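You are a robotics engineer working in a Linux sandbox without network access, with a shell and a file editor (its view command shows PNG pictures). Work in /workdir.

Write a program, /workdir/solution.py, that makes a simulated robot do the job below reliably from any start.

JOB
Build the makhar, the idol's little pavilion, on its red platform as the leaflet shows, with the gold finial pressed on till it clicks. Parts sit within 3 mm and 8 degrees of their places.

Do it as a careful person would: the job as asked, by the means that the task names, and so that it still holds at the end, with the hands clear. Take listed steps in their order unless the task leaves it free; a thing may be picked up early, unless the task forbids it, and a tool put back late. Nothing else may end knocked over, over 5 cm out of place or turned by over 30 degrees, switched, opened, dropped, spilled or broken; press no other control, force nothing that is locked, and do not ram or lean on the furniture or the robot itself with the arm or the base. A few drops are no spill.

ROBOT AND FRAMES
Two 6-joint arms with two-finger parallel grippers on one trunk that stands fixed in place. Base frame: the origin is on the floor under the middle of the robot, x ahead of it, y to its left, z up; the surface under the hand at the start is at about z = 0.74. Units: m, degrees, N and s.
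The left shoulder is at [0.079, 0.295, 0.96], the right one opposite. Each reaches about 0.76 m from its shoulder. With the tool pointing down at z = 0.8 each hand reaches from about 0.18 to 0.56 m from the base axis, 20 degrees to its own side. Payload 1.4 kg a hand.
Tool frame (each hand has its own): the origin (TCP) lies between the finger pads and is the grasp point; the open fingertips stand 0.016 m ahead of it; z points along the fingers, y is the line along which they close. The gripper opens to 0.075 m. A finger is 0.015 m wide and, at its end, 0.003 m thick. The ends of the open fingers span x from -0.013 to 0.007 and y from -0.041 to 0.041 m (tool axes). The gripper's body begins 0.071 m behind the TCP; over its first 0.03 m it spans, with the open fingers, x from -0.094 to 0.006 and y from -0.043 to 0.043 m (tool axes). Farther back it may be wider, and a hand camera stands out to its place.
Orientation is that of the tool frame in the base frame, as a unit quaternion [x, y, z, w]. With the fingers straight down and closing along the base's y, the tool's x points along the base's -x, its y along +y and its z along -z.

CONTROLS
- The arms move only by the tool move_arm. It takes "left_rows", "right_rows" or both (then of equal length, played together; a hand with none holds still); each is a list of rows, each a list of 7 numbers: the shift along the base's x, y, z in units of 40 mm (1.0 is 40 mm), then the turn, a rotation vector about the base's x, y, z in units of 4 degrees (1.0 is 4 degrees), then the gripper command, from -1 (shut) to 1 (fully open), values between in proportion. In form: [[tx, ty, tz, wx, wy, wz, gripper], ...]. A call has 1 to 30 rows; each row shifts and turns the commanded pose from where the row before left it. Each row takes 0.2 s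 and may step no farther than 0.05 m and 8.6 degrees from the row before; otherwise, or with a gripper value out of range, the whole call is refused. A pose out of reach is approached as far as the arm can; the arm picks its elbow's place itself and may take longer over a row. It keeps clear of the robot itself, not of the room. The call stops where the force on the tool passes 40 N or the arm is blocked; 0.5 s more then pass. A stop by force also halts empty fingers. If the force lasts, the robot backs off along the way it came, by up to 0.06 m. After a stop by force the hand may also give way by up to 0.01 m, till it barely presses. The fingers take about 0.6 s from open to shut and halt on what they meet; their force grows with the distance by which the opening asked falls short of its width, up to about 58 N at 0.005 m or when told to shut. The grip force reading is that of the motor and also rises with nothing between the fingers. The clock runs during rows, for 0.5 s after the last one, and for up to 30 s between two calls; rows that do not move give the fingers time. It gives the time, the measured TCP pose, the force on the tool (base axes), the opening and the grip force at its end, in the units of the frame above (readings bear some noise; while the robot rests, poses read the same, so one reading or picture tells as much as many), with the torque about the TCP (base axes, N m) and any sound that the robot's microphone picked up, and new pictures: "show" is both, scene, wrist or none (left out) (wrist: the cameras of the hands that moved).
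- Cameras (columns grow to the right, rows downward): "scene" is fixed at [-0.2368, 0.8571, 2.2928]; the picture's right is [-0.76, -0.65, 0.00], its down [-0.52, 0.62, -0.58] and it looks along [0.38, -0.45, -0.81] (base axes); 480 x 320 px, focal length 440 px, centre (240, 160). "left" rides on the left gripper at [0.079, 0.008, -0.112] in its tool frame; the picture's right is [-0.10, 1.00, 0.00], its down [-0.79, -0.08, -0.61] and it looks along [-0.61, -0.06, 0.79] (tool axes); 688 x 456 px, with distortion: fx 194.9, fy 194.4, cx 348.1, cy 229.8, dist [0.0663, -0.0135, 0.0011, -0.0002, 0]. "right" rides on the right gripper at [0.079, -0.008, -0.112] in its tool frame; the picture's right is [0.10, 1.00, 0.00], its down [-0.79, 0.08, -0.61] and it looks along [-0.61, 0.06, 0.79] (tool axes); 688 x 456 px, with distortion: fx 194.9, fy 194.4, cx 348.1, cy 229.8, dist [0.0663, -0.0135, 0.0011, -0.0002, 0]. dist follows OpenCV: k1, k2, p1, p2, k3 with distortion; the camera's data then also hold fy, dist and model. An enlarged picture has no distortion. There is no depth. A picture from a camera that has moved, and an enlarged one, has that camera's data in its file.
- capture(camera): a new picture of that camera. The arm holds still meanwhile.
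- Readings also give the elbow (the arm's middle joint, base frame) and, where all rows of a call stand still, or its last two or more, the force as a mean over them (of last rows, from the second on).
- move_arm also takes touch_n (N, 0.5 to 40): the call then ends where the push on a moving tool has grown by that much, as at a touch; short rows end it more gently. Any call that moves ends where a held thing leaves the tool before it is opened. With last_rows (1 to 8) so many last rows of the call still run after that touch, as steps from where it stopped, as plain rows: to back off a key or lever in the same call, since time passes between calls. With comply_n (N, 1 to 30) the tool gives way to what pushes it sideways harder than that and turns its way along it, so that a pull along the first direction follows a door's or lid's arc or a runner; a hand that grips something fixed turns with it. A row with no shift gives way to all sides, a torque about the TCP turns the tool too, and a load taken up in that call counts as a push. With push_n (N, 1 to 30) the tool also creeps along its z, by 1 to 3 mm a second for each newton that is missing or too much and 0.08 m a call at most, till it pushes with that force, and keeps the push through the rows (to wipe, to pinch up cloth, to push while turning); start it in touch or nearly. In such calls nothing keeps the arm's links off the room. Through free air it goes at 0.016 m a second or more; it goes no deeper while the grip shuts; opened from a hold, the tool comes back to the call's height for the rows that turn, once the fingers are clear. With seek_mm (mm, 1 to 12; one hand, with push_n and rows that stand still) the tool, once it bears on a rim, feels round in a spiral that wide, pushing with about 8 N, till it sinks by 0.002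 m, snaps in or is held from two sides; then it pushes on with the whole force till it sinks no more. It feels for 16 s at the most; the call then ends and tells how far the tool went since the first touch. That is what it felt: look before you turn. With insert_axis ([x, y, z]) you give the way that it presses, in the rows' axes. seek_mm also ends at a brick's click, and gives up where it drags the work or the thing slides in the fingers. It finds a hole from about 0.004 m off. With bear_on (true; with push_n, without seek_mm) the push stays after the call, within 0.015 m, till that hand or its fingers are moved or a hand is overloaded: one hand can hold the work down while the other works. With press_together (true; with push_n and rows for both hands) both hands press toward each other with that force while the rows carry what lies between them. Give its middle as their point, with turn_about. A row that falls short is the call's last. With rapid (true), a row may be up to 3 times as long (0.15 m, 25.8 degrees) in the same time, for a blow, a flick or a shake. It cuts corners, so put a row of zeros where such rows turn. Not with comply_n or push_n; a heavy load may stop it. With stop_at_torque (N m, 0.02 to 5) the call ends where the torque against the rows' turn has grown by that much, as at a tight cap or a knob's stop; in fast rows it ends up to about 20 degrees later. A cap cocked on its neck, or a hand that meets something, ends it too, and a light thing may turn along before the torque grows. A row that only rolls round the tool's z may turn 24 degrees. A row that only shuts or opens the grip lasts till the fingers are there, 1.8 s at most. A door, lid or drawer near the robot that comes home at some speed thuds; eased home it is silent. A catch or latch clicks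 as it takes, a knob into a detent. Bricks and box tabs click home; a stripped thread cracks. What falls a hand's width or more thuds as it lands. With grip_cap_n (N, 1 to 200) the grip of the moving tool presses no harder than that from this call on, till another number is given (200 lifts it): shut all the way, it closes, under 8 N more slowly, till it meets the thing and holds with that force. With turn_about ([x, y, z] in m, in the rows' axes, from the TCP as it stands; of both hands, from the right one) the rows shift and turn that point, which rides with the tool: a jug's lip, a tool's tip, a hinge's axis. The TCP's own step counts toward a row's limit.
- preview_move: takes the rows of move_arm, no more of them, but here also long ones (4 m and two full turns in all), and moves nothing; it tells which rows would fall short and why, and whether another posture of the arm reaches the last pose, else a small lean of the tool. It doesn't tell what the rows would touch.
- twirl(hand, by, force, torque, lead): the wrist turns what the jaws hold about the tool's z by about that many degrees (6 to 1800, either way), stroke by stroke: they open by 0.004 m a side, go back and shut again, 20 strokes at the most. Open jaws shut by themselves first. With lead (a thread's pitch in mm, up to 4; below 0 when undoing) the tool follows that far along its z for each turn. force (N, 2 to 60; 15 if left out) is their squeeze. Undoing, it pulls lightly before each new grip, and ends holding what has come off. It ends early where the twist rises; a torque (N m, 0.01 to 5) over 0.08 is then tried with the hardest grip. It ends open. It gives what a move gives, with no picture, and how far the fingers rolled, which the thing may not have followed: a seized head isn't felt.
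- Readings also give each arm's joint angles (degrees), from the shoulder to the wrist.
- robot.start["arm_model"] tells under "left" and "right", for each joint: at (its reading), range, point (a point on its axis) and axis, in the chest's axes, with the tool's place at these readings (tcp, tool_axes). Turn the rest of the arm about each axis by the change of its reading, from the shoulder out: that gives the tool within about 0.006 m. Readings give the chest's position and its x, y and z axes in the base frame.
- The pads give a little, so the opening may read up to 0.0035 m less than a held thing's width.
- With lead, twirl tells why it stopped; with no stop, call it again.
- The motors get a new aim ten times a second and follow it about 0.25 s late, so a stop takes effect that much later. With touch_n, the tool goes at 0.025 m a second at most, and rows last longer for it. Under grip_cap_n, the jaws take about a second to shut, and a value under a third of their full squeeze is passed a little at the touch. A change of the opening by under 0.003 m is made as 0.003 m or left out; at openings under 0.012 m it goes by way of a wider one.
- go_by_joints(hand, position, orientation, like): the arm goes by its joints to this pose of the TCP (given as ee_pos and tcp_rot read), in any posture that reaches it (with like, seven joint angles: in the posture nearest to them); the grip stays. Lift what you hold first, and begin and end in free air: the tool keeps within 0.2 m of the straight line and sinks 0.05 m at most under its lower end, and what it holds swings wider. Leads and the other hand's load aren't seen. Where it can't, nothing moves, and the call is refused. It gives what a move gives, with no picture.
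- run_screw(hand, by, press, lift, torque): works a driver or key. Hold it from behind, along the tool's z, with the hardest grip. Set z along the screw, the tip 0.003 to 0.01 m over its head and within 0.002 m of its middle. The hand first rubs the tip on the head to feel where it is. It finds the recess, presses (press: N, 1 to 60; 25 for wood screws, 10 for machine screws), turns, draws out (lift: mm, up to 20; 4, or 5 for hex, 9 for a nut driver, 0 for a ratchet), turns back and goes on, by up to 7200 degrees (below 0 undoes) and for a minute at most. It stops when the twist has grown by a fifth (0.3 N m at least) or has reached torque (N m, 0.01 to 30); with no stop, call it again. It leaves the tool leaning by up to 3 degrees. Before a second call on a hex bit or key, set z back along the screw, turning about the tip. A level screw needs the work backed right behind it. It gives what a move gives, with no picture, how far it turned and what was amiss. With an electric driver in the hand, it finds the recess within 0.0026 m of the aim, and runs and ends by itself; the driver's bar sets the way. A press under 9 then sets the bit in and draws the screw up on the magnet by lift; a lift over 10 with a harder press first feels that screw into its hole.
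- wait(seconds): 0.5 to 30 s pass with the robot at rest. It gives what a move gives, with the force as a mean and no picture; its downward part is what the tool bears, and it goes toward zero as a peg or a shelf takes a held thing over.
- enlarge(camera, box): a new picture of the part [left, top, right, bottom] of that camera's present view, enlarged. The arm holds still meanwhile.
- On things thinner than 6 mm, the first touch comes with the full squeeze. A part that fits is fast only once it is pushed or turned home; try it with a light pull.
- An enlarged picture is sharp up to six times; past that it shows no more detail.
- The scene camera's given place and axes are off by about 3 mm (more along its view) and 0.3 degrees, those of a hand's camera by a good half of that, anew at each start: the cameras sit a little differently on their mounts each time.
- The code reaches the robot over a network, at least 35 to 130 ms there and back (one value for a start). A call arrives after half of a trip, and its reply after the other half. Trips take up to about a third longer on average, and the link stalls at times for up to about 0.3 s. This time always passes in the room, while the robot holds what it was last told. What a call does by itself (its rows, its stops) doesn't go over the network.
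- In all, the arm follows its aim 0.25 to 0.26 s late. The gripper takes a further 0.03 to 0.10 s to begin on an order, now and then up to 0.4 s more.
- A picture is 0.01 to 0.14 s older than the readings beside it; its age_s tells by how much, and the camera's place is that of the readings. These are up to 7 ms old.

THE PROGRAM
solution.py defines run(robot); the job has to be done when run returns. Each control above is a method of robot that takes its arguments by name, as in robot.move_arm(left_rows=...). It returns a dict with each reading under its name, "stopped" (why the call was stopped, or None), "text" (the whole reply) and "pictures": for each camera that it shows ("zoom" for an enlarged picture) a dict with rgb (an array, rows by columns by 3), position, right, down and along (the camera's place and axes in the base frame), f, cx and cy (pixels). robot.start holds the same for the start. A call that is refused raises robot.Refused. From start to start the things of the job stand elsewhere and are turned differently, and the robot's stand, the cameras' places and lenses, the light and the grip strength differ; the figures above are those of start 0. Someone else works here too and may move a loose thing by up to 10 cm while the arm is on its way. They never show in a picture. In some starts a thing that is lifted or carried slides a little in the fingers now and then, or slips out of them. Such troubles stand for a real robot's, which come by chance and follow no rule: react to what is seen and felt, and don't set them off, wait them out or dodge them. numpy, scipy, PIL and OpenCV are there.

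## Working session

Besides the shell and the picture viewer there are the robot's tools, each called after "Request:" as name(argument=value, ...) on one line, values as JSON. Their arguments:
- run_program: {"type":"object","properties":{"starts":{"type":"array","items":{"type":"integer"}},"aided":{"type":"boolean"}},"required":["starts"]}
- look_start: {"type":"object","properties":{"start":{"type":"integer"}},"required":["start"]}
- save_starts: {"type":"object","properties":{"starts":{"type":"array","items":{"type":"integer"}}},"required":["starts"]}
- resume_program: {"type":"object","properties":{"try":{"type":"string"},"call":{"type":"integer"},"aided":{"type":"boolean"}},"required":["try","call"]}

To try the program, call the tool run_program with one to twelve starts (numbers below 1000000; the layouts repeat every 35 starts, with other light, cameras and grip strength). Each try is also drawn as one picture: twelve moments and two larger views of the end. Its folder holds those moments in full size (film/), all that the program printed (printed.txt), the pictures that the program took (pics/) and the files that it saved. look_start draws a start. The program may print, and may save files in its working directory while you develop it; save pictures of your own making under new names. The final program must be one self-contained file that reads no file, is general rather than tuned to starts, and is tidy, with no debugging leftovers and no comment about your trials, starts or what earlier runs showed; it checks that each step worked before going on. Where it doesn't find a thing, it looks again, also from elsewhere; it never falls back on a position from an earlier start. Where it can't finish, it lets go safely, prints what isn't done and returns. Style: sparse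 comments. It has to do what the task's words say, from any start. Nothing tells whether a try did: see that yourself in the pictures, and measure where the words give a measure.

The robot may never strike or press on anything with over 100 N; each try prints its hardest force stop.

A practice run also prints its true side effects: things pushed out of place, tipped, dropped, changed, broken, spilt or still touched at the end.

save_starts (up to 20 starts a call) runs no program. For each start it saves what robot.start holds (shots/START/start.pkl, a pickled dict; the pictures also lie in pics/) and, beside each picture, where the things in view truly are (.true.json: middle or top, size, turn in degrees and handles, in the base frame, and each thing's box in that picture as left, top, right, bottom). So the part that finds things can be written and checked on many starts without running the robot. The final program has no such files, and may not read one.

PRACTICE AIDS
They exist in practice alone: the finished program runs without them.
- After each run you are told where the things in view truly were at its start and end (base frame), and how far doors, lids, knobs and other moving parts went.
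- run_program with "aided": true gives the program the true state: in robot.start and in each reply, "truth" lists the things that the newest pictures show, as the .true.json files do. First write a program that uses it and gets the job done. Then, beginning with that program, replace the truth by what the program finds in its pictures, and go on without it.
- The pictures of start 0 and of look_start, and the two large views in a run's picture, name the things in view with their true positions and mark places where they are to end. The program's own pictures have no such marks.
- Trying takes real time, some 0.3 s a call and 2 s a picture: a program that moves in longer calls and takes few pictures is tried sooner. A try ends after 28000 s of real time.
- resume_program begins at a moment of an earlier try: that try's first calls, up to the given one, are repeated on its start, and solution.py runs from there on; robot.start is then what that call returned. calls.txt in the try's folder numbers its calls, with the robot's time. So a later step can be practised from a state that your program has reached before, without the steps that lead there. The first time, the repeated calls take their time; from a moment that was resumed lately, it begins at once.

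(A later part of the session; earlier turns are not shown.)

```bash
cd /workdir && cat src/plans.py
```

```text
from eyes import *
from copy import deepcopy

# the leaflet's steps: part, its places on the platform, height, heading, how deep it goes on
STEPS = [("seat", [PEG_AT], DECK, 0, 10), ("railing", [(-78, 0), (78, 0)], DECK - 12, 90, 12), ("back panel", [(0, 55)], DECK - 12, 0, 12),
         ("pillar", POSTS, DECK, 0, 16.8), ("beam", [(-78, 0), (78, 0)], 178, 90, 45), ("arch", [(0, 55), (0, -55)], 190, 0, 33),
         ("roof", [(0, 0)], 202, 0, 21), ("corner dome", POSTS, 208, 0, 15), ("orange dome", [(0, 0)], 228, 0, 58),
         ("green dome", [(0, 0)], 252, 0, 34), ("finial", [(0, 0)], 274, 0, 12)]


class Goal:
    def __init__(self, name, at, z, yaw, depth):
        self.name, self.local, self.depth = name, pose(np.r_[at, z] * MM, yaw=rad(yaw)), depth * MM
        self.part, self.slack = None, 0.7 if name in ("railing", "back panel") else 1.0
        self.proud = 0.004 * (name == "finial")  # so far it may stand above its place until it is pressed


class Planner:
    """Chooses hands and grasps, with a stop on the table or a handover where one grasp won't do."""

    def __init__(self, world):
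        self.world, self.ease = world, 0.0

    def rated(self, site, shape, grasps, ease=0.0):
        return site.rate(shape, grasps, list(self.world.hands.values()), self.ease + ease)

    def target(self, goal, platform):
        return Site("goal", platform @ goal.local, goal.depth + 0.015)

    def clearings(self, part):
        """A few level, empty spots to put a part down on."""
        front = max(b.T[0, 3] for b in self.world.named("rack", "board")) - 0.2
        spots = np.stack(grid(np.arange(front + part.shape.radius, 0.56, 0.015), np.arange(-0.6, 0.6, 0.015), 0), 1)
        room = np.minimum(0.77 - part.shape.radius - norm(spots, axis=1), 0.08)
        for body in self.world.bodies:
            local = apply(inv(body.T), spots + body.centre[2] * UP)
            outside = np.maximum(body.shape.lo - local, local - body.shape.hi)
            if body is not part:
                room = np.minimum(room, (abs(outside[:, :2].max(1)) + 0.015 if body.name == "board" else outside.max(1)) - part.shape.radius)
        found = {(norm(spots[:, :2] - [0.36, y], axis=1) - 2 * room + (room < 0.022)).argmin() for y in (0, 0.14, -0.14)}
        return [spots[k] + self.world.ground(spots[k], part) * UP for k in found if room[k] > 0.022]

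    def stops(self, part):
        sites, shape = [], part.shape
        for spot in self.clearings(part):
            for k, T in enumerate(shape.rests):
                feet = apply(T, shape.corners)
                steady = np.ptp(feet[feet[:, 2] < 0.3 * MM], axis=0)[:2].min() > apply(T, shape.middle)[2]
                if steady or shape.round and k == len(shape.rests) - 1:
                    for yaw in np.arange(0, 360 if k else 360 / len(symmetries(shape)), 45):
                        sites.append(Site("table", pose(spot, yaw=rad(yaw)) @ T, 0.03, 2 if steady else 4))
        return sites

    def handovers(self, part, grasps, holds, things):
        """Sites at which the other hand can take a part from one of the holds (cost, hand, grasp, width, pick).
        The hands' turn is uncertain, so they need more room towards the wrists."""
        sites = []
        for cost, hand, grasp, width, pick in holds:
            side = np.sign(hand.base[1])
            x, z, yaw, lean, roll = grid((0.3, 0.38, 0.46), (0.92, 1.02, 1.12), (-20, -50, -80), (20, 50, 85), (-80, -40, 0, 40, 80))
            tools = tool_pose((0, 0, 0), side * rad(yaw), rad(lean)) @ turn(UP, roll)
            tools = shifted(tools, np.stack([x, 0 * x, z], 1) - tools[:, :3, :3] @ apply(inv(grasp), part.shape.centre))
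            q = joints(hand.root, np.stack([tools, shifted(tools, -FAR * tools[:, :3, 2])], 1))
            effort, seen = strain(q).mean(1), set()
            on_tool = np.vstack([tool_balls(min(width + 0.013, OPEN)), carry(part_balls(part.shape), inv(grasp))])
            for k in np.argsort(effort):
                kind = yaw[k], lean[k], roll[k]
                wanted = effort[k] < 1 and kind not in seen and len(seen) < 60 / len(holds)
                if wanted and gaps(arm_balls(hand.root, q[k], on_tool), things).min() > 0.03:
                    seen.add(kind)
                    site = Site("air", tools[k] @ inv(grasp), 0, cost + effort[k] + 2.5)
                    site.hands, site.giver = [self.world.other(hand).name], (pick, tools[k])
                    site.others = np.vstack([carry(tool_balls(width), tools[k]), *arm_balls(hand.root, q[k], on_tool[:len(TOOL)])])
                    site.others[:, 3] += 0.004 + 0.008 * ramp(norm(site.others[:, :3] - tools[k, :3, 3], axis=1), 0.02, 0.09)
                    sites.append(self.rated(site, part.shape, grasps))
        return sites

    def onward(self, part, sources, target, things, best=(np.inf, [])):
        """The cheapest chain from some sites to the target, with up to two stops on the table."""
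        best, stops = min(best, cheapest_chain([sources, [target]], things, best[0]), key=lambda found: found[0]), []
        for count in (1, 2):
            if best[0] > min(site.extra for site in sources) + 3.5 * count:
                stops = stops or [self.rated(site, part.shape, target.grasps) for site in self.stops(part)]
                best = min(best, cheapest_chain([sources] + [stops] * count + [[target]], things, best[0]), key=lambda found: found[0])
        return best

    def from_rest(self, part, target):
        """The cost of bringing a lying or standing part to the target, and the first grasp."""
        things, grasps = self.world.things(part), grasps_of(part.shape)
        self.rated(target, part.shape, grasps)
        rise = target.rise if norm(part.T[:3, 3] - target.T[:3, 3]) < target.rise else 0.03
        skews = [0, -12, 12, -24, 24] if not part.parent or part.T[2, 2] < 0.98 else [0, -8, 8] if part.name in ("arch", "beam") else [0]
        skews += [-36, 36] * (part.name == "back panel" and bool(part.T[2, 2] < 0.7))
        cost, first = np.inf, None
        for ways in ([(0, 0, 0.013)], [(abs(skew) / 8 + extra, skew, gape) for skew in skews for extra, gape in ((0, 0.013), (1, 0.007))]):
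            sources = [self.rated(Site("rest", part.T, rise, *way), part.shape, grasps) for way in ways]
            sources = [site for site in sources if self.holds(site, things, 1)]
            if not sources:
                continue
            cost, legs = self.onward(part, sources, target, things)
            self.legs = legs  # dev
            first = legs[0][0] if legs else None
            holds = [hold for site in sources for hold in self.holds(site, things)] if cost > 4 and part.shape.radius > 0.035 else []
            if holds:
                airs = self.handovers(part, grasps, sorted(holds, key=lambda hold: hold[0])[:6], things)
                cost, legs = self.onward(part, airs, target, things, (cost, [])) if airs else (cost, [])
                first = legs[0][0].site.giver[0] if legs else first
                self.legs = legs or self.legs  # dev
            if first:
                break
        return cost, first

    def roomier(self, part):
        """The sideways shift that takes a small lying part clear of what it lies against."""
        if part.name not in ("finial", "corner dome") or abs(part.T[2, 2]) > 0.7:
            return np.zeros(3)
        things, balls = self.world.things(part, *self.world.under(part.centre)), carry(part_balls(part.shape), part.T)
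        shifts = np.outer(sorted(np.arange(-7, 8) * 0.002, key=abs), unit(np.cross(part.T[:3, 2], UP)))
        room = np.minimum(gaps(balls + np.pad(shifts, ((0, 0), (0, 1)))[:, None], things, floor=0).min(1), 0.012)
        return shifts[room.argmax() if room[0] < min(0.007, room.max() - 0.003) else 0]

    def rolling(self, part):
        """A high, loose hold of a part that can be kept while it is rolled clear."""
        shift, grasps = self.roomier(part), grasps_of(part.shape)
        for lift in (0.004, 0.007, 0.01, 0.013) if shift.any() else ():
            sites = [[self.rated(Site("table", shifted(part.T, lift * UP + d), 0, gape=0.007), part.shape, grasps)] for d in (0, shift)]
            for take, _ in cheapest_chain(sites, self.world.things(part))[1]:
                return take
        return None

    def nudging(self, panel, upright):
        """A pose of the shut fingertips that pushes back a panel that leans to the +y side of its upright pose."""
        sites = [self.rated(Site("rest", upright @ pose(d * Y), 0, gape=0), panel.shape, touches_of(panel.shape)) for d in (0, 0.02)]
        for site in sites:
            site.cost[:, :, 1:] = np.inf
        return next((touch for touch, _ in cheapest_chain([sites[:1], sites[1:]], self.world.things(panel))[1]), None)

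    def pressing(self, part):
        """A way to take hold of a seated part with the wrist nearly over it."""
        site = self.rated(Site("rest", shifted(part.T, -0.003 * UP), 0), part.shape, grasps_of(part.shape))
        h, g, s = np.nonzero(site.cost < np.inf)
        site.cost[h, g, s] += 25 * norm((site.tools(g, s)[:, :3, :3] @ [CRANK, 0, HAND + WRIST])[:, :2], axis=1)
        return next((hold[-1] for hold in self.holds(site, self.world.things(part))), None)

    def holds(self, site, things, count=6):
        """A few good and unlike ways to pick a part up."""
        found, extra = [], np.tile(site.grasps.costs, (2, 1))
        while len(found) < count:
            total = site.cost.min(2) + extra
            h, g = np.unravel_index(total.argmin(), total.shape)
            if total[h, g] == np.inf:
                break
            if site.settle(h, g, extra[h], things):
                pick, tools = Move(site, h, g), site.grasps.tools
                found.append((total[h, g] + site.extra, self.world.hands[pick.hand], tools[g], pick.width, pick))
                extra[h, norm((tools - tools[g]) * [1, 1, 1, 30], axis=(1, 2)) < 0.9] = np.inf
        return found

    def leaving(self, hand, site):
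        """The cost of leaving the held part at a site, and the move for it."""
        part, h = hand.load, HANDS.index(hand.name)
        site = self.rated(site.for_hand(hand.name), part.shape, Grasps([inv(part.local)], [None], [hand.width + MM], [0]), 0.002)
        while site.cost.min() < np.inf and not site.settle(h, 0, np.zeros(1), self.world.things(part)):
            pass
        return site.cost.min(), Move(site, h, 0)

    def aside(self, hand):
        """A move that lays the held part down: in a steady pose, or else just as it hangs."""
        part, anyhow = hand.load, []
        balls = np.vstack([tool_balls(hand.width), carry(part_balls(part.shape), part.local)])
        for spot, lean in [(spot, lean) for spot in self.clearings(part) for lean in range(-30, 60, 15)]:
            tool = tool_pose(spot, np.arctan2(*(spot - hand.base)[1::-1]), rad(lean))
            middle, lowest = apply(tool @ part.local, part.shape.centre), (carry(balls, tool) @ [0, 0, 1, -1]).min()
            anyhow.append(Site("table", shifted(tool @ part.local, spot - [*middle[:2], lowest - MM]), 0.03, 10 + 300 * (middle[2] - lowest)))
        ways = [(cost + site.extra, move) for site in self.stops(part) + anyhow for cost, move in [self.leaving(hand, site)] if cost < np.inf]
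        return min(ways, key=lambda way: way[0], default=(0, None))[1]

    def from_hand(self, hand, target, patience):
        """What to do with a held part: a move that leaves it somewhere, or one by which the other hand takes it."""
        cost, move = self.leaving(hand, target)
        if cost < 3.5 + patience:
            return move
        part = hand.load
        things, grasps, sources = self.world.things(part), grasps_of(part.shape), []
        for site in self.stops(part):
            effort, site.giver = self.leaving(hand, site)
            if effort < np.inf:
                site.extra += effort
                sources.append(self.rated(site, part.shape, grasps))
        airs = self.handovers(part, grasps, [(0, hand, inv(part.local), hand.width, None)], things) if part.shape.radius > 0.035 else []
        legs = self.onward(part, sources + airs, self.rated(target, part.shape, grasps), things, (cost - patience, []))[1] if sources + airs else []
        if legs:
            return legs[0][0] if legs[0][0].site.kind == "air" else legs[0][0].site.giver
        if cost < np.inf:
            return move
        there_and_back = [hold for site in airs for hold in self.holds(site, things, 1)] if self.holds(target, things, 1) else []
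        return min(there_and_back, key=lambda hold: hold[0])[-1] if there_and_back else self.aside(hand)

    def rehearse(self, goals, T, wanted):
        """What the wanted goals would cost if all were filled in order with the platform at T, and the arms a little shorter."""
        world, costs = deepcopy(self.world, {id(shape): shape for shape in SHAPES.values()}), {}
        world.named("platform")[0].local = T
        for hand in world.hands.values():
            hand.base = hand.base - 0.012 * X
        for goal in goals:
            for part in sorted([b for b in world.named(goal.name) if not b.placed], key=lambda b: b.T[2, 2] < 0.98)[:1]:
                if goal in wanted:
                    part.local = shifted(part.local, Planner(world).roomier(part))
                    costs[goal] = min(Planner(world).from_rest(part, self.target(goal, T))[0] - 4 * (part.T[2, 2] < 0.98), 20)
                part.parent, part.local, part.placed = None, T @ goal.local, True
        return costs

    def towing(self, goals, platform, handle, home):
        """If some part is hard to reach, the two moves that slide the platform by a handle to a better place near its home."""
        now, things = self.rehearse(goals, platform.T, goals), self.world.things(platform, *[b for b in self.world.bodies if b.placed])
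        hard, options = [goal for goal in now if now[goal] > 6.5], []
        self.now = now  # dev
        balls, grasps = carry(part_balls(platform.shape), platform.T), grasps_of(handle.shape)
        need, off = np.minimum(gaps(balls, things, floor=0) - MM, 0.006), platform.centre - home
        limit = max(0.041, norm(off))
        for way in spokes(12) if hard else ():
            free = np.cumprod([norm(off + d * way) < limit and (gaps(balls + np.r_[d * way, 0], things, floor=0) > need).all()
                               for d in np.arange(0.004, limit, 0.004)]).sum()
            if free > 2:
                T = shifted(platform.T, 0.004 * free * way)
                options.append((sum(self.rehearse(goals, T, hard).values()), T))
        self.options = options  # dev
        for cost, T in sorted(options, key=lambda option: option[0])[:3]:
            if cost < sum(map(now.get, hard)) - 3 and sum(self.rehearse(goals, T, goals).values()) < sum(now.values()) - 3:
                sites = [[self.rated(Site("table", at, 0), handle.shape, grasps)] for at in (handle.T, T @ inv(platform.T) @ handle.T)]
                for leg in cheapest_chain(sites, self.world.things(handle))[1]:
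                    return leg
        return None
```

```bash
cd /workdir && sed -n 1,270p src/job.py
```

```text
from plans import *


def drawn_back(T, distance=FAR):
    return shifted(T, -distance * T[:3, 2])


def aligned(shape, T, like):
    """The pose T, turned by the symmetry that brings it nearest to `like`."""
    if shape.round:
        x = like[:3, 0] @ T[:3, :3]
        return T @ pose(yaw=np.arctan2(x[1], x[0]))
    turned = T @ symmetries(shape)
    return turned[(turned[:, :3, :3] * like[:3, :3]).sum((1, 2)).argmax()]


def offset(shape, T, wanted):
    """How far a pose is from the wanted one, in mm and degrees."""
    d = difference(wanted, wanted[:3, 3], aligned(shape, T, wanted))
    return np.array([norm(d[:3]) / MM, deg(norm(d[3:]))])


class Builder:
    def __init__(self, robot):
        self.world = World()
        self.arms = Arms(robot, self.world)
        self.eyes, self.planner = Eyes(self.arms), Planner(self.world)
        self.hands = list(self.world.hands.values())
        self.goals = [Goal(name, at, *rest) for name, places, *rest in STEPS for at in places]
        self.spots = []  # where the platform stood when its reach was checked

    @property
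    def platform(self):
        for body in self.world.named("platform"):
            return body
        raise Trouble("the platform wasn't found")

    @property
    def clicked(self):
        """Whether the catch was heard to take, and not to let go since."""
        return any(sound in self.arms.heard.split("pop")[-1] for sound in ("snap", "click"))

    def goals_for(self, name):
        return [goal for goal in self.goals if goal.name == name]

    def guides(self, goal):
        """The bodies that a part goes on to, and where it meets them in the platform's frame."""
        if goal.local[2, 3] < 0.1:
            return [(self.platform, np.zeros(3))]
        if goal.local[2, 3] > 0.22:
            return [(g.part, g.local[:3, 3]) for g in self.goals_for("roof")]
        return [(g.part, g.local[:3, 3]) for g in self.goals_for("pillar")
                if (abs(apply(inv(goal.local), g.local[:3, 3])) < SHAPES[goal.name].hi)[:2].all()]

    def seat(self, goal):
        """Where a part belongs, given how its pins really stand."""
        T, height = self.platform.T, goal.local[2, 3] + goal.depth
        lean = [apply(body.T, (height - foot[2]) * UP) - apply(T, [*foot[:2], height]) for body, foot in self.guides(goal)]
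        return shifted(T @ goal.local, np.mean(lean, 0) * [1, 1, 0])

    def sits(self, part, goal):
        return not part.misses and (offset(part.shape, part.T, self.seat(goal)) < (3 + goal.proud / MM, 7)).all()

    def pick(self, part, move):
        hand, arms, world = self.world.hands[move.hand], self.arms, self.world
        grasp, giver = inv(move.T) @ move.tool, part.parent if part.parent in self.hands else None

        def target():
            return aligned(part.shape, part.T, move.T) @ grasp

        note("PICK", part.name, hand.name, move.site.kind, move.tool[:3, 3], "lean %.0f" % deg(np.arccos(-move.tool[2, 2])), "grasp", grasp[:3, 3] / MM, grasp[:3, 2])  # dev
        hand.jaw = arms.roomy(hand, target(), part, move.opening)
        arms.go(hand, drawn_back(target(), max(FAR, arms.stand_off(hand, target(), part))), target())
        try:
            for k, distance in enumerate((0.018, 0, 0)):
                if k == 2 and arms.miss(hand, target()).max() < 0.004:
                    break
                if self.eyes.look(hand, part) is False and not giver:
                    raise Trouble(f"the {part.name} isn't where it was")
                if part.parent is None:
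                    world.rest(part)
                if not giver and (offset(part.shape, part.T, move.T) > (9, 15)).any():
                    raise Trouble(f"the {part.name} has moved")
                if k == 1:
                    arms.settle(hand, drawn_back(target(), 0.018), (2.5, 3), tries=2)
                arms.step(hand, drawn_back(target(), distance))
            if arms.miss(hand, target()).max() < 0.008:
                arms.settle(hand, target(), (1.3, 1.5), tries=3)
                arms.settle(hand, target(), (3, 3), tries=1)
            if arms.miss(hand, target()).max() > 0.004:
                raise Trouble(f"the fingers don't get round the {part.name}")
            arms.grip(hand, 0)
            note("WIDTH %.1f for %.1f" % (hand.width / MM, move.width / MM))  # dev
            if not -0.005 < hand.width - move.width < 0.003 or hand.width < 0.003:
                raise Trouble(f"the grip on the {part.name} failed")
        except Trouble:
            world.shake(part, 2)
            hand.drag = np.zeros(6)
            self.back_off(hand, part, move.opening)
            raise
        T = aligned(part.shape, part.T, move.T)
        world.clamp(part, hand, apply(T, move.contact), T[:3, :3] @ move.axis)
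        if giver:
            giver.load = None
            self.back_off(giver, part, giver.width + 0.014)
        elif move.site.rise:
            arms.slide(hand, shifted(hand.T, move.site.rise * UP))
        world.shake(part, 0.7)
        self.eyes.look(hand, part)
        note("HELD", offset(part.shape, part.local, inv(grasp)), "width %.1f" % (hand.width / MM))  # dev
        if gaps(carry(tool_balls(hand.width), hand.T), [(part.shape, part.T)], floor=0).min() > 0.003:
            self.let_go(hand)
            raise Trouble(f"the {part.name} stayed behind")

    def back_off(self, hand, part, opening):
        self.arms.grip(hand, self.arms.roomy(hand, hand.T, part, opening))
        self.arms.slide(hand, drawn_back(hand.T, self.arms.stand_off(hand, hand.T, part)))

    def let_go(self, hand, parent=None):
        self.arms.relax(hand)
        part, hand.load = hand.load, None
        self.world.attach(part, parent)
        self.world.loosen(part, loose(1.5, 3))
        self.back_off(hand, part, hand.width + 0.014)

    def lower(self, hand, tool_at, height, forces=(2.5,)):
        """Goes down from a height till the part bears. Returns how far that was above the pose `tool_at(0)`."""
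        def above():
            return hand.T[2, 3] - tool_at(0)[2, 3]

        while height > 0:
            height = min(above(), height - 0.016 if height > 0.021 else 0.004 if height > 0.009 else -0.001)
            self.arms.step(hand, tool_at(height), touching=True)
            for force in forces:
                if above() > max(height + 0.004 * (height > 0), 0.0006 * force - MM):
                    self.arms.bear(hand, tool_at(above() - MM), force, 0.5)
            if above() > height + 0.005:
                break
        return above()

    def put_down(self, hand, move):
        part = hand.load

        def tool_at(height):
            return shifted(aligned(part.shape, move.T, move.tool @ part.local), height * UP) @ inv(part.local)

        note("DOWN", part.name, hand.name, move.T[:3, 3], move.T[:3, 2])  # dev
        self.arms.go(hand, tool_at(move.site.rise), move.tool, drawn_back(move.tool))
        self.world.shake(part, 0.5)
        for body in (self.platform, part):
            self.eyes.look(hand, body)
        self.lower(hand, tool_at, move.site.rise)
        self.let_go(hand)
        self.eyes.look(hand, part)
        self.world.rest(part)

    def post_observer(self, hand, bodies, tools, unlike=()):
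        """Brings the other hand's camera to where it can watch this hand work at some poses."""
        observer, now = self.world.other(hand), hand.T
        hand.T = tools[0]
        swept = self.arms.balls(hand, np.array([*tools, now])) + [0, 0, 0, 0.009]
        T = self.eyes.viewpoint(observer, bodies, 30, [hand.camera[:3, 3], *unlike], keep_off=swept)[1]
        hand.T = now
        note("OBSERVER", None if T is None else T[:3, 3])  # dev
        self.eyes.visit(observer, T)

    def watch(self, hand, bodies):
        for watcher in (hand, self.world.other(hand)):
            for body in bodies:
                self.eyes.look(watcher, body)
        if self.platform.doubtful:
            raise Trouble("the platform isn't where it was")

    def insert(self, hand, goal, move):
        part, arms, world = hand.load, self.arms, self.world
        guides, tried = [body for body, _ in self.guides(goal)], []

        def tool_at(height):
            T = aligned(part.shape, self.seat(goal), move.tool @ part.local)
            return shifted(T, height * self.platform.T[:3, 2]) @ inv(part.local)

        note("INSERT", part.name, hand.name, goal.local[:3, 3], "lean %.0f" % deg(np.arccos(-move.tool[2, 2])), deg(joints(hand.root, move.tool)))  # dev
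        tools = [tool_at(goal.depth + 0.005), tool_at(goal.depth + 0.04), tool_at(0), drawn_back(tool_at(0))]
        self.post_observer(hand, [part] + guides, tools)
        if self.eyes.look(world.other(hand), self.platform) is False:
            raise Trouble("the platform isn't where it was")
        arms.go(hand, tool_at(goal.depth + 0.018))
        for attempt in range(6):
            if attempt % 2 == 0:
                self.post_observer(hand, [part] + guides, tools, tried)
                tried.append(world.other(hand).camera[:3, 3])
            world.shake(part, 0.5)
            self.watch(hand, guides + [part])
            stretched = hand.joints_for(tool_at(goal.depth + 0.004), 2)[2] < rad(20)
            if stretched or part.misses > 1 or norm(rotvec(tool_at(0)[:3, :3].T @ move.tool[:3, :3])) > rad(8):
                raise Trouble(f"the {part.name} has shifted in the fingers")
            try:
                if self.enter(hand, goal, guides, tool_at):
                    break
            except Trouble:
                arms.slide(hand, tool_at(goal.depth + 0.01), touching=True)
                raise
            arms.slide(hand, tool_at(goal.depth + 0.004), touching=True)
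        else:
            raise Trouble(f"the {part.name} won't go in")
        note("SEATED", difference(hand.T, part.T[:3, 3], tool_at(0)) * np.repeat([-1000, -57.3], 3))  # dev
        self.let_go(hand, self.platform)
        self.verify(hand, part, goal)

    def enter(self, hand, goal, guides, tool_at):
        """Lines the held part up over its place and lets it down. Returns whether it went all the way."""
        part, arms = hand.load, self.arms
        ends = [way * 0.85 * part.shape.hi[0] * (not part.shape.round and part.name != "seat") * X for way in (-1, 1)]

        def above():
            return part.T[2, 3] - self.seat(goal)[2, 3]

        far = arms.miss(hand, tool_at(goal.depth + 0.004)).max() > 0.008
        arms.settle(hand, tool_at(goal.depth + 0.004), (goal.slack, 1.8), apply(part.local, ends))
        if far:
            self.watch(hand, guides[:2] + [part])
            arms.settle(hand, tool_at(goal.depth + 0.004), (goal.slack, 1.8), apply(part.local, ends))
        note("HOVER", difference(hand.T, part.T[:3, 3], tool_at(goal.depth)) * np.repeat([-1000, -57.3], 3), "sd", np.sqrt(np.diag(self.world.spread(part, guides[0], part.T[:3, 3])))[:3] / MM)  # dev
        if part.name == "finial":
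            arms.heard = ""
        arms.step(hand, tool_at(goal.depth - 0.006), touching=True)
        for force in (1.5, 2, 2.5, 4) if len(guides) == 1 else (2, 2.5):
            if above() > goal.depth - 0.0045:
                back = np.clip((self.seat(goal) - part.T)[:3, 3] * [0.5, 0.5, 0], -MM, MM)
                arms.step(hand, shifted(tool_at(above() - MM), back), touching=True)
            if above() > goal.depth - 0.0045:
                arms.bear(hand, tool_at(above() - MM), force, 0.6)
        note("ENTRY", difference(hand.T, part.T[:3, 3], tool_at(goal.depth)) * np.repeat([-1000, -57.3], 3))  # dev
        if above() < goal.depth - 0.0045:
            self.lower(hand, tool_at, above(), (2.5, 5))
        if above() >= 0.003 + goal.proud: note("BLOCKED %.1f of %.1f" % (above() / MM, goal.depth / MM))  # dev
        return above() < 0.003 + goal.proud

    def verify(self, hand, part, goal):
        """Checks that a part that was let go sits in its place, if need be from more sides."""
        goal.part, part.placed = None, False
        self.watch(hand, [self.platform, part])
        for _ in range(2):
            if not self.sits(part, goal):
                self.world.shake(part, 1.5)
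                watcher = self.eyes.approach(part, 25)
                for body in dict.fromkeys([self.platform, *dict(self.guides(goal)), part]):
                    self.eyes.look(watcher, body)
        note("PLACED", part.name, offset(part.shape, part.local, goal.local), difference(goal.local, goal.local[:3, 3], aligned(part.shape, part.local, goal.local)) * np.repeat([1000, 57.3], 3), part.misses)  # dev
        if not self.sits(part, goal) and not (goal.proud and self.clicked):
            raise Trouble(f"the {part.name} doesn't sit right")
        goal.part, part.placed = part, True

    def press(self, goal):
        """Takes a new hold of the finial and presses it down, harder and harder, till it clicks."""
        part, move = goal.part, self.planner.pressing(goal.part)
        if move is None:
            raise Trouble(f"the {goal.name} is out of reach")
        hand = self.world.hands[move.hand]

        def home():
            return aligned(part.shape, self.seat(goal), part.T) @ inv(part.local)

        hand.shunned.append(move.tool)
        self.pick(part, move)
        try:
            for force in range(6, 34, 3):
                self.arms.bear(hand, home(), force)
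                if self.clicked or self.arms.miss(hand, home())[0] > 0.008:
                    break
```

```bash
cd /workdir && sed -n 270,520p src/job.py; grep -n "TRUNK\|FIXTURES =\|RACK_PLACES" src/*.py; cat exp/cp.py; cat exp/sol_dev.py; cat exp/air_off.py
```

```text
                    break
            for force in (0.5 * force, 2):
                self.arms.bear(hand, home(), force)
        finally:
            note("CLICK", self.clicked)  # dev
            self.let_go(hand, self.platform)
        self.verify(hand, part, goal)

    def straighten(self, goal):
        """Nudges a panel upright that leans in its slot."""
        panel, arms = goal.part, self.arms
        for attempt in range(5):
            self.eyes.confirm(self.eyes.approach(panel, 50), [self.platform, panel])
            sides = symmetries(panel.shape)
            leans = deg((self.seat(goal) @ sides)[:, :3, 1] @ panel.T[:3, 2])
            note("LEAN %.1f" % leans[0], "foot %.1f" % ((inv(self.seat(goal)) @ panel.T)[1, 3] / MM), panel.misses)  # dev
            if not self.sits(panel, goal):
                self.verify(self.hands[0], panel, goal)
                continue
            move = leans.max() > 1.2 + 0.25 * attempt and self.planner.nudging(panel, self.seat(goal) @ sides[leans.argmax()])
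            if not move:
                return
            self.checkpoint("nudge")  # dev
            hand = self.world.hands[move.hand]

            def beside(distance):
                return self.seat(goal) @ sides[leans.argmax()] @ pose(distance * Y) @ inv(move.T) @ move.tool

            hand.jaw = 0
            arms.go(hand, drawn_back(beside(0.02)), move.tool)
            self.watch(hand, [self.platform, panel])
            arms.slide(hand, beside(0.02))
            arms.settle(hand, beside(0.014), (2, 1.5), tries=3)
            for _ in range(3):
                if gaps(carry(tool_balls(0.0), hand.T), [(panel.shape, self.seat(goal))]).min() > 0.0017:
                    arms.step(hand, beside(0.0005), pace=0.0005)
            arms.step(hand, beside(0.02), touching=True, pace=0.004)
            arms.slide(hand, drawn_back(hand.T, arms.stand_off(hand, hand.T, panel)))

    def make_room(self):
        """Slides the platform a few centimetres, by its peg or the seat on it, if a part couldn't be reached otherwise."""
        platform, arms, seat = self.platform, self.arms, self.goals[0].part
        if self.spots and norm(platform.centre - self.spots[-1]) < 0.012:
            return
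        self.spots.append(platform.centre)
        leg = self.planner.towing([goal for goal in self.goals if not goal.part], platform, seat or platform, self.spots[0])
        note("REHEARSE", [(g.name[:3], round(float(c), 1)) for g, c in self.planner.now.items() if c > 2], leg and (leg[1].T - leg[0].T)[:3, 3])  # dev
        if leg is None:
            return
        hand, shift, handle = self.world.hands[leg[0].hand], (leg[1].T - leg[0].T)[:3, 3], seat or platform
        on_platform = inv(platform.T) @ handle.T
        arms.park(self.world.other(hand))
        self.goals[0].part, handle.placed = None, False
        try:
            self.pick(handle, leg[0])
            target = shifted(hand.T, shift)
            for force in range(2, 11):
                way = (target - hand.T)[:3, 3] * [1, 1, 0]
                if way @ unit(shift) > 0.002:
                    arms.bear(hand, shifted(target, -unit(way) * max(norm(way) - 0.045, 0)), force, way=unit(way))
        finally:
            if hand.load:
                with suppress(Trouble):
                    self.let_go(hand)
            T = handle.T @ inv(on_platform)
            self.world.put(platform, pose([*T[:2, 3], TABLE], yaw=np.arctan2(T[1, 0], T[0, 0])), loose([5, 5, 0.2], [0.1, 0.1, 4]))
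        self.eyes.look(hand, platform)
        self.eyes.confirm(self.eyes.approach(platform), {platform, handle})
        self.spots.append(platform.centre)

    def roll_clear(self, name):
        """Rolls parts that lie too close to an edge for a finger away from it, between the open fingertips."""
        for part in [b for b in self.world.named(name) if b.parent is None and not b.misses]:
            move = self.planner.rolling(part)
            if move:
                hand = self.world.hands[move.hand]
                hand.jaw = move.opening
                hand.shunned.append(move.tool)
                note("ROLL", name, hand.name, self.planner.roomier(part) / MM, move.tool[:3, 3], move.tool[:3, 2], (move.T - part.T)[2, 3] / MM)  # dev
                self.arms.go(hand, drawn_back(move.tool), move.tool)
                before = part.centre
                if self.eyes.look(hand, part) and norm(part.centre - before) < 0.009:
                    self.arms.slide(hand, shifted(move.tool, part.centre - before))
                    self.arms.settle(hand, shifted(move.tool, part.centre - before), (2, 1.5), tries=3)
                    shift = self.planner.roomier(part)
                    self.arms.slide(hand, shifted(move.tool, part.centre - before + shift + 0.0035 * unit(shift)), touching=True)
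                    self.world.put(part, shifted(part.T, shift), loose([4, 4, 1], [5, 5, 15]))
                    self.back_off(hand, part, move.opening)
                    self.eyes.inspect(part)

    def checkpoint(self, *words):  # dev
        pass  # dev

    def advance(self, goal, patience):
        """Takes the next step towards filling a goal."""
        target = self.planner.target(goal, self.platform.T)
        hand = next((h for h in self.hands if h.load), None)
        if hand:
            part = hand.load
            move = self.planner.aside(hand) if part.misses > 1 else self.planner.from_hand(hand, target, patience)
        else:
            parts = [b for b in self.world.named(goal.name) if not b.placed and not b.misses]
            parts = [b for b in parts if self.platform in self.world.under(b.centre)] or parts
            for part in parts:
                if self.sits(part, goal):
                    self.world.attach(part, self.platform)
                    return self.verify(self.eyes.approach(part, 25), part, goal)
            plans = [(*self.planner.from_rest(part, target), part) for part in parts]
            _, move, part = min(plans, key=lambda plan: plan[0], default=(0, None, None))
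            note("PLAN", goal.name, [round(float(p[0]), 1) for p in plans])  # dev
        if move is None:
            if not hand:
                self.roll_clear(goal.name)
            raise Trouble(f"no {goal.name} can be brought to its place")
        try:
            if not hand:
                self.pick(part, move)
            elif move.site.kind == "air":
                self.arms.go(hand, move.site.giver[1])
                self.pick(part, move)
            elif move.site.kind == "table":
                self.put_down(hand, move)
            else:
                self.insert(hand, goal, move)
        except Trouble:
            self.world.hands[move.hand].shunned.append(move.tool)
            raise

    def recover(self, name):
        """Brings what is known up to date after a step has failed."""
        world = self.world
        for hand in filter(self.arms.slipped, self.hands):
            part, hand.held = hand.load, hand.width
            part.misses, part.views = 2, []
            if hand.width < 0.003:
                fall = apply(part.T, part.shape.corners)[:, 2].min() - world.ground(part.centre, part)
                places = [T for T in map(self.seat, self.goals_for(part.name)) if norm((T - part.T)[:2, 3]) < 0.015]
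                world.put(part, places[0] if places else shifted(part.T, -fall * UP), loose(5, 5))
                part.hits, part.misses, hand.load = 0, 1, None
        for hand in self.hands:
            hand.astray |= abs(hand.drag).max() > rad(1.5)
            if hand.load and hand.load.misses > 1:
                self.eyes.relocate(hand.load)
        for _ in range(2):
            for body in world.named("platform", name):
                if (body.misses or body.hits < 2) and not body.doubtful and not body.placed:
                    self.eyes.look(self.eyes.approach(body), body)
            self.eyes.take_stock("platform", name)

    def attempt(self, name, action, *arguments):
        try:
            action(*arguments)
        except Trouble as trouble:
            note("TROUBLE", trouble)  # dev
            self.recover(name)

    def fill(self, goal):
        if goal.part is None: self.checkpoint(goal.name)  # dev
        for hand in self.hands:
            hand.shunned = []
        for k in range(12):
            if k > 2 and goal.part is None and all(b.placed for b in self.world.named(goal.name)):
                raise Trouble(f"the {goal.name} wasn't found")
            self.planner.ease = 0.003 * ramp(k, 1, 7)
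            if goal.part is None:
                self.attempt(goal.name, self.advance, goal, 0.4 * k)
            elif goal.proud and not self.clicked:
                self.attempt(goal.name, self.press, goal)
            else:
                return
        raise Trouble(f"the {goal.name} " + ("didn't click" if goal.part else "couldn't be put in place"))

    def build(self):
        if not self.world.bodies: self.eyes.take_stock(*KIT)  # dev
        # final: self.eyes.take_stock(*KIT)
        order, racked = [step[0] for step in STEPS], [place[0] for place in RACK_PLACES]
        self.goals.sort(key=lambda g: (order.index(g.name), (self.platform.T @ g.local)[:2, 3] @ [-1, -0.3 if g.name in racked else 0.3]))
        if not self.goals[0].part: self.checkpoint("room")  # dev
        self.attempt("platform", self.make_room)
        self.attempt("finial", self.roll_clear, "finial")
        for name in order:
            if all(g.part for g in self.goals_for(name)) and name != "finial": continue  # dev
            self.attempt("platform", self.make_room)
            for goal in self.goals_for("seat") + self.goals_for(name):
                self.fill(goal)
            for panel in self.goals_for("back panel") * (name in ("back panel", "pillar", "beam", "finial")):
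                self.attempt(panel.name, self.straighten, panel)
                self.fill(panel)
        for goal in self.astray():
            if goal.name not in ("seat", "corner dome", "finial"):
                raise Trouble(f"the {goal.name} no longer sits right")
            self.recover(goal.name)
            self.fill(goal)
        self.fill(self.goals[-1])

    def astray(self):
        """Looks the finished pavilion over till each part was seen. Returns the goals whose parts are no longer in place."""
        unseen = self.goals
        for elevation in (30, 15, 40, 20, 30):
            if unseen:
                hand = self.eyes.approach(unseen[len(unseen) // 2].part, elevation, 0.27)
                self.eyes.look(hand, self.platform)
                seen = [goal for goal in unseen if self.eyes.look(hand, goal.part)]
                unseen = [goal for goal in unseen if goal not in seen or not self.sits(goal.part, goal)]
                note("FINAL", [(g.name, g.part.misses, offset(g.part.shape, g.part.T, self.seat(g))) for g in unseen])  # dev
        lost = [goal for goal in unseen if not self.sits(goal.part, goal)]
        for goal in lost:
            goal.part.placed, goal.part = False, None
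        return lost

    def set_down(self, hand):
        """Lets the held part down just where it is."""
        start = hand.T
        height = (carry(self.arms.on_tool(hand), start) @ [0, 0, 1, -1]).min() - TABLE
        with suppress(Trouble):
            self.lower(hand, lambda above: shifted(start, (above - height) * UP), height)
        self.let_go(hand)

    def leave(self):
        """Puts down what is still held and takes the hands away."""
        self.planner.ease = 0.003
        for last in (False, False, False, True):
            for hand in self.hands:
                hand.load = None if hand.width < 0.003 else hand.load
                with suppress(Trouble):
                    move = hand.load and not last and self.planner.aside(hand)
                    if move:
                        hand.shunned.append(move.tool)
                        self.put_down(hand, move)
                    elif hand.load:
                        self.eyes.visit(hand, self.arms.rest_pose(hand))
                        self.set_down(hand)
                    self.arms.park(hand)

    def run(self):
        try:
            self.build()
            print("Finished: every part is in its place and the finial clicked.")
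        except Exception as trouble:
            print(f"Not finished: {trouble}. Not in place: {[goal.name for goal in self.goals if not goal.part]}")
            import traceback; note("GAVE UP" if isinstance(trouble, Trouble) else "CRASH " + traceback.format_exc())  # dev
        self.leave()


def run(robot):
    Builder(robot).run()
src/eyes.py:262:                     for part, x, y, z, yaw in RACK_PLACES]
src/eyes.py:288:                barred += [place[0] for place in RACK_PLACES if not self.world.named("rack")]
src/job.py:445:        order, racked = [step[0] for step in STEPS], [place[0] for place in RACK_PLACES]
src/shapes.py:8:FIXTURES = ("platform", "rack", "board", "leaflet")
src/shapes.py:225:RACK_PLACES = ([("pillar", 137, y, 30, 0) for y in (120, 40, -40, -120)]
src/shapes.py:232:    for name, x, y, z, _ in RACK_PLACES:
src/shapes.py:290:TRUNK = Shape("trunk", BLACK).block(box(172, 445, (785, 880)), BLACK, seen=False).block(box(100, 110, (0, 1700), (-100, 0)), BLACK, seen=False)
src/shapes.py:292:    TRUNK.block(np.vstack([foot / MM + 66 * spokes(8) + z * UP for z in (-90, 40)]), BLACK, seen=False).done()
src/world.py:166:        return [(b.shape, b.T) for b in self.bodies if b not in without] + [(TRUNK, np.eye(4))]
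import sys,pickle,glob,time; sys.path[:0]=['/workdir/src','/workdir/exp']
from job import *
np.set_printoptions(precision=3,suppress=True,linewidth=160)
def load(run,n): return pickle.load(open(f'/workdir/runs/{run}/cp{n}.pkl','rb'))[0]
def lean(T): return round(deg(np.arccos(-T[2,2])))
def full(site,things):
    """check every option"""
    for h in range(2):
        g,s=np.nonzero((site.cost[h]<np.inf)&~site.checked[h]); n=len(g)
        for k in range(0,n,50): site.check(h,g[k:k+50],s[k:k+50],things)
        print(site.kind,HANDS[h],'reach',n,'free',(site.cost[h]<np.inf).sum(),'best %.1f'%site.cost[h].min(), 'widths',sorted(set((site.grasps.widths[(site.cost[h]<np.inf).any(1)]*1000).round())))
    return site
def why(site,W,part,h=0,top=6):
    """the least bad options and what they hit"""
    g,s=np.nonzero(site.cost[h]<np.inf)
    if not len(g): print('no reach'); return
    at,lifted,back=site.stages(site.tools(g,s))
    q=joints(site.roots[h],np.stack([at,(at+back)/2,back,at,(at+lifted)/2,lifted]))
    balls=arm_balls(site.roots[h],np.nan_to_num(q),tool_balls(np.repeat([site.opening(g),site.grasps.widths[g]-MM],3,0)))
    bodies=[b for b in W.bodies if b is not part]
    G=np.array([gaps(balls,[(b.shape,b.T)],floor=0).min(0) for b in bodies]+[gaps(balls,[]).min(0),gaps(balls,[(TRUNK,np.eye(4))],floor=0).min(0)])
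    names=[b.name for b in bodies]+['table','trunk']
    for k in np.argsort(-G.min((0,2)))[:top]:
        print('lean',lean(at[k]),'z',at[k][:3,2],'x',at[k][:3,0],[(names[j],round(G[j,k].min()/MM,1),(TOOL[G[j,k].argmin(),:3]/MM).round().tolist() if G[j,k].argmin()<len(TOOL) else 'link%d'%(G[j,k].argmin()-len(TOOL))) for j in np.argsort(G[:,k].min(1))[:2]])
def pics(run):
    """k-number -> (Picture, fitted T, quality, name)"""
    files=sorted(glob.glob(f'/workdir/runs/{run}/pics/*_zoom.png'),key=lambda f:int(f.split('/')[-1].split('_')[0]))
    log={e[0]:e for e in pickle.load(open(f'/workdir/runs/{run}/keep.pkl','rb'))}
    def get(k):
        _,(n,gains),T,f,c,fT,q,name=log[k]
        return Picture(dict(rgb=cv2.imread(files[n])[...,::-1],f=f,cx=c[0]+.5,cy=c[1]+.5),T,gains),fT,q,name
    get.log=log
    return get
import sys
sys.path.insert(0,'/workdir/exp')
import devrun
def run(robot):
    devrun.main(robot)
"""handover plans at logged checkpoints: cost and least gap between the hands, near the tips and behind them"""
from cp import *
import re,os
def clearance(W,move):
    hand=W.hands[move.hand]; giver=W.other(hand); Tg=move.site.giver[1]
    a=carry(tool_balls(move.opening),move.tool); b=carry(tool_balls(move.site.giver[0].width if move.site.giver[0] else giver.width),Tg)
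    d=norm(a[:,None,:3]-b[None,:,:3],axis=-1)-a[:,None,3]-b[None,:,3]; far=norm(TOOL[:,:3],axis=1)>0.05
    return 'tips %.0f behind %.0f'%(d[:,~far].min()/MM,d[:,far].min()/MM)
if __name__=='__main__':
  for run in sys.argv[1:]:
    cps=sorted(int(re.findall(r'cp(\d+)',f)[0]) for f in glob.glob(f'/workdir/runs/{run}/cp*.pkl'))
    for l in open(f'/workdir/runs/{run}/out.txt'):
        m=re.match(r'(\d+) PICK (.*) (left|right) air',l)
        if m:
            B=load(run,max(c for c in cps if c<=int(m[1]))); W=B.world
            goal=next(g for g in B.goals if not g.part)
            out=[]
            for part in [b for b in W.named(goal.name) if not b.placed]:
                cost,first=B.planner.from_rest(part,B.planner.target(goal,B.platform.T)); leg=B.planner.legs[0][0] if first else None
                out.append((round(float(cost),1),leg and (clearance(W,leg) if leg.site.kind=='air' else f'{len(B.planner.legs)} legs')))
            print(run,goal.name,out,flush=True)
```

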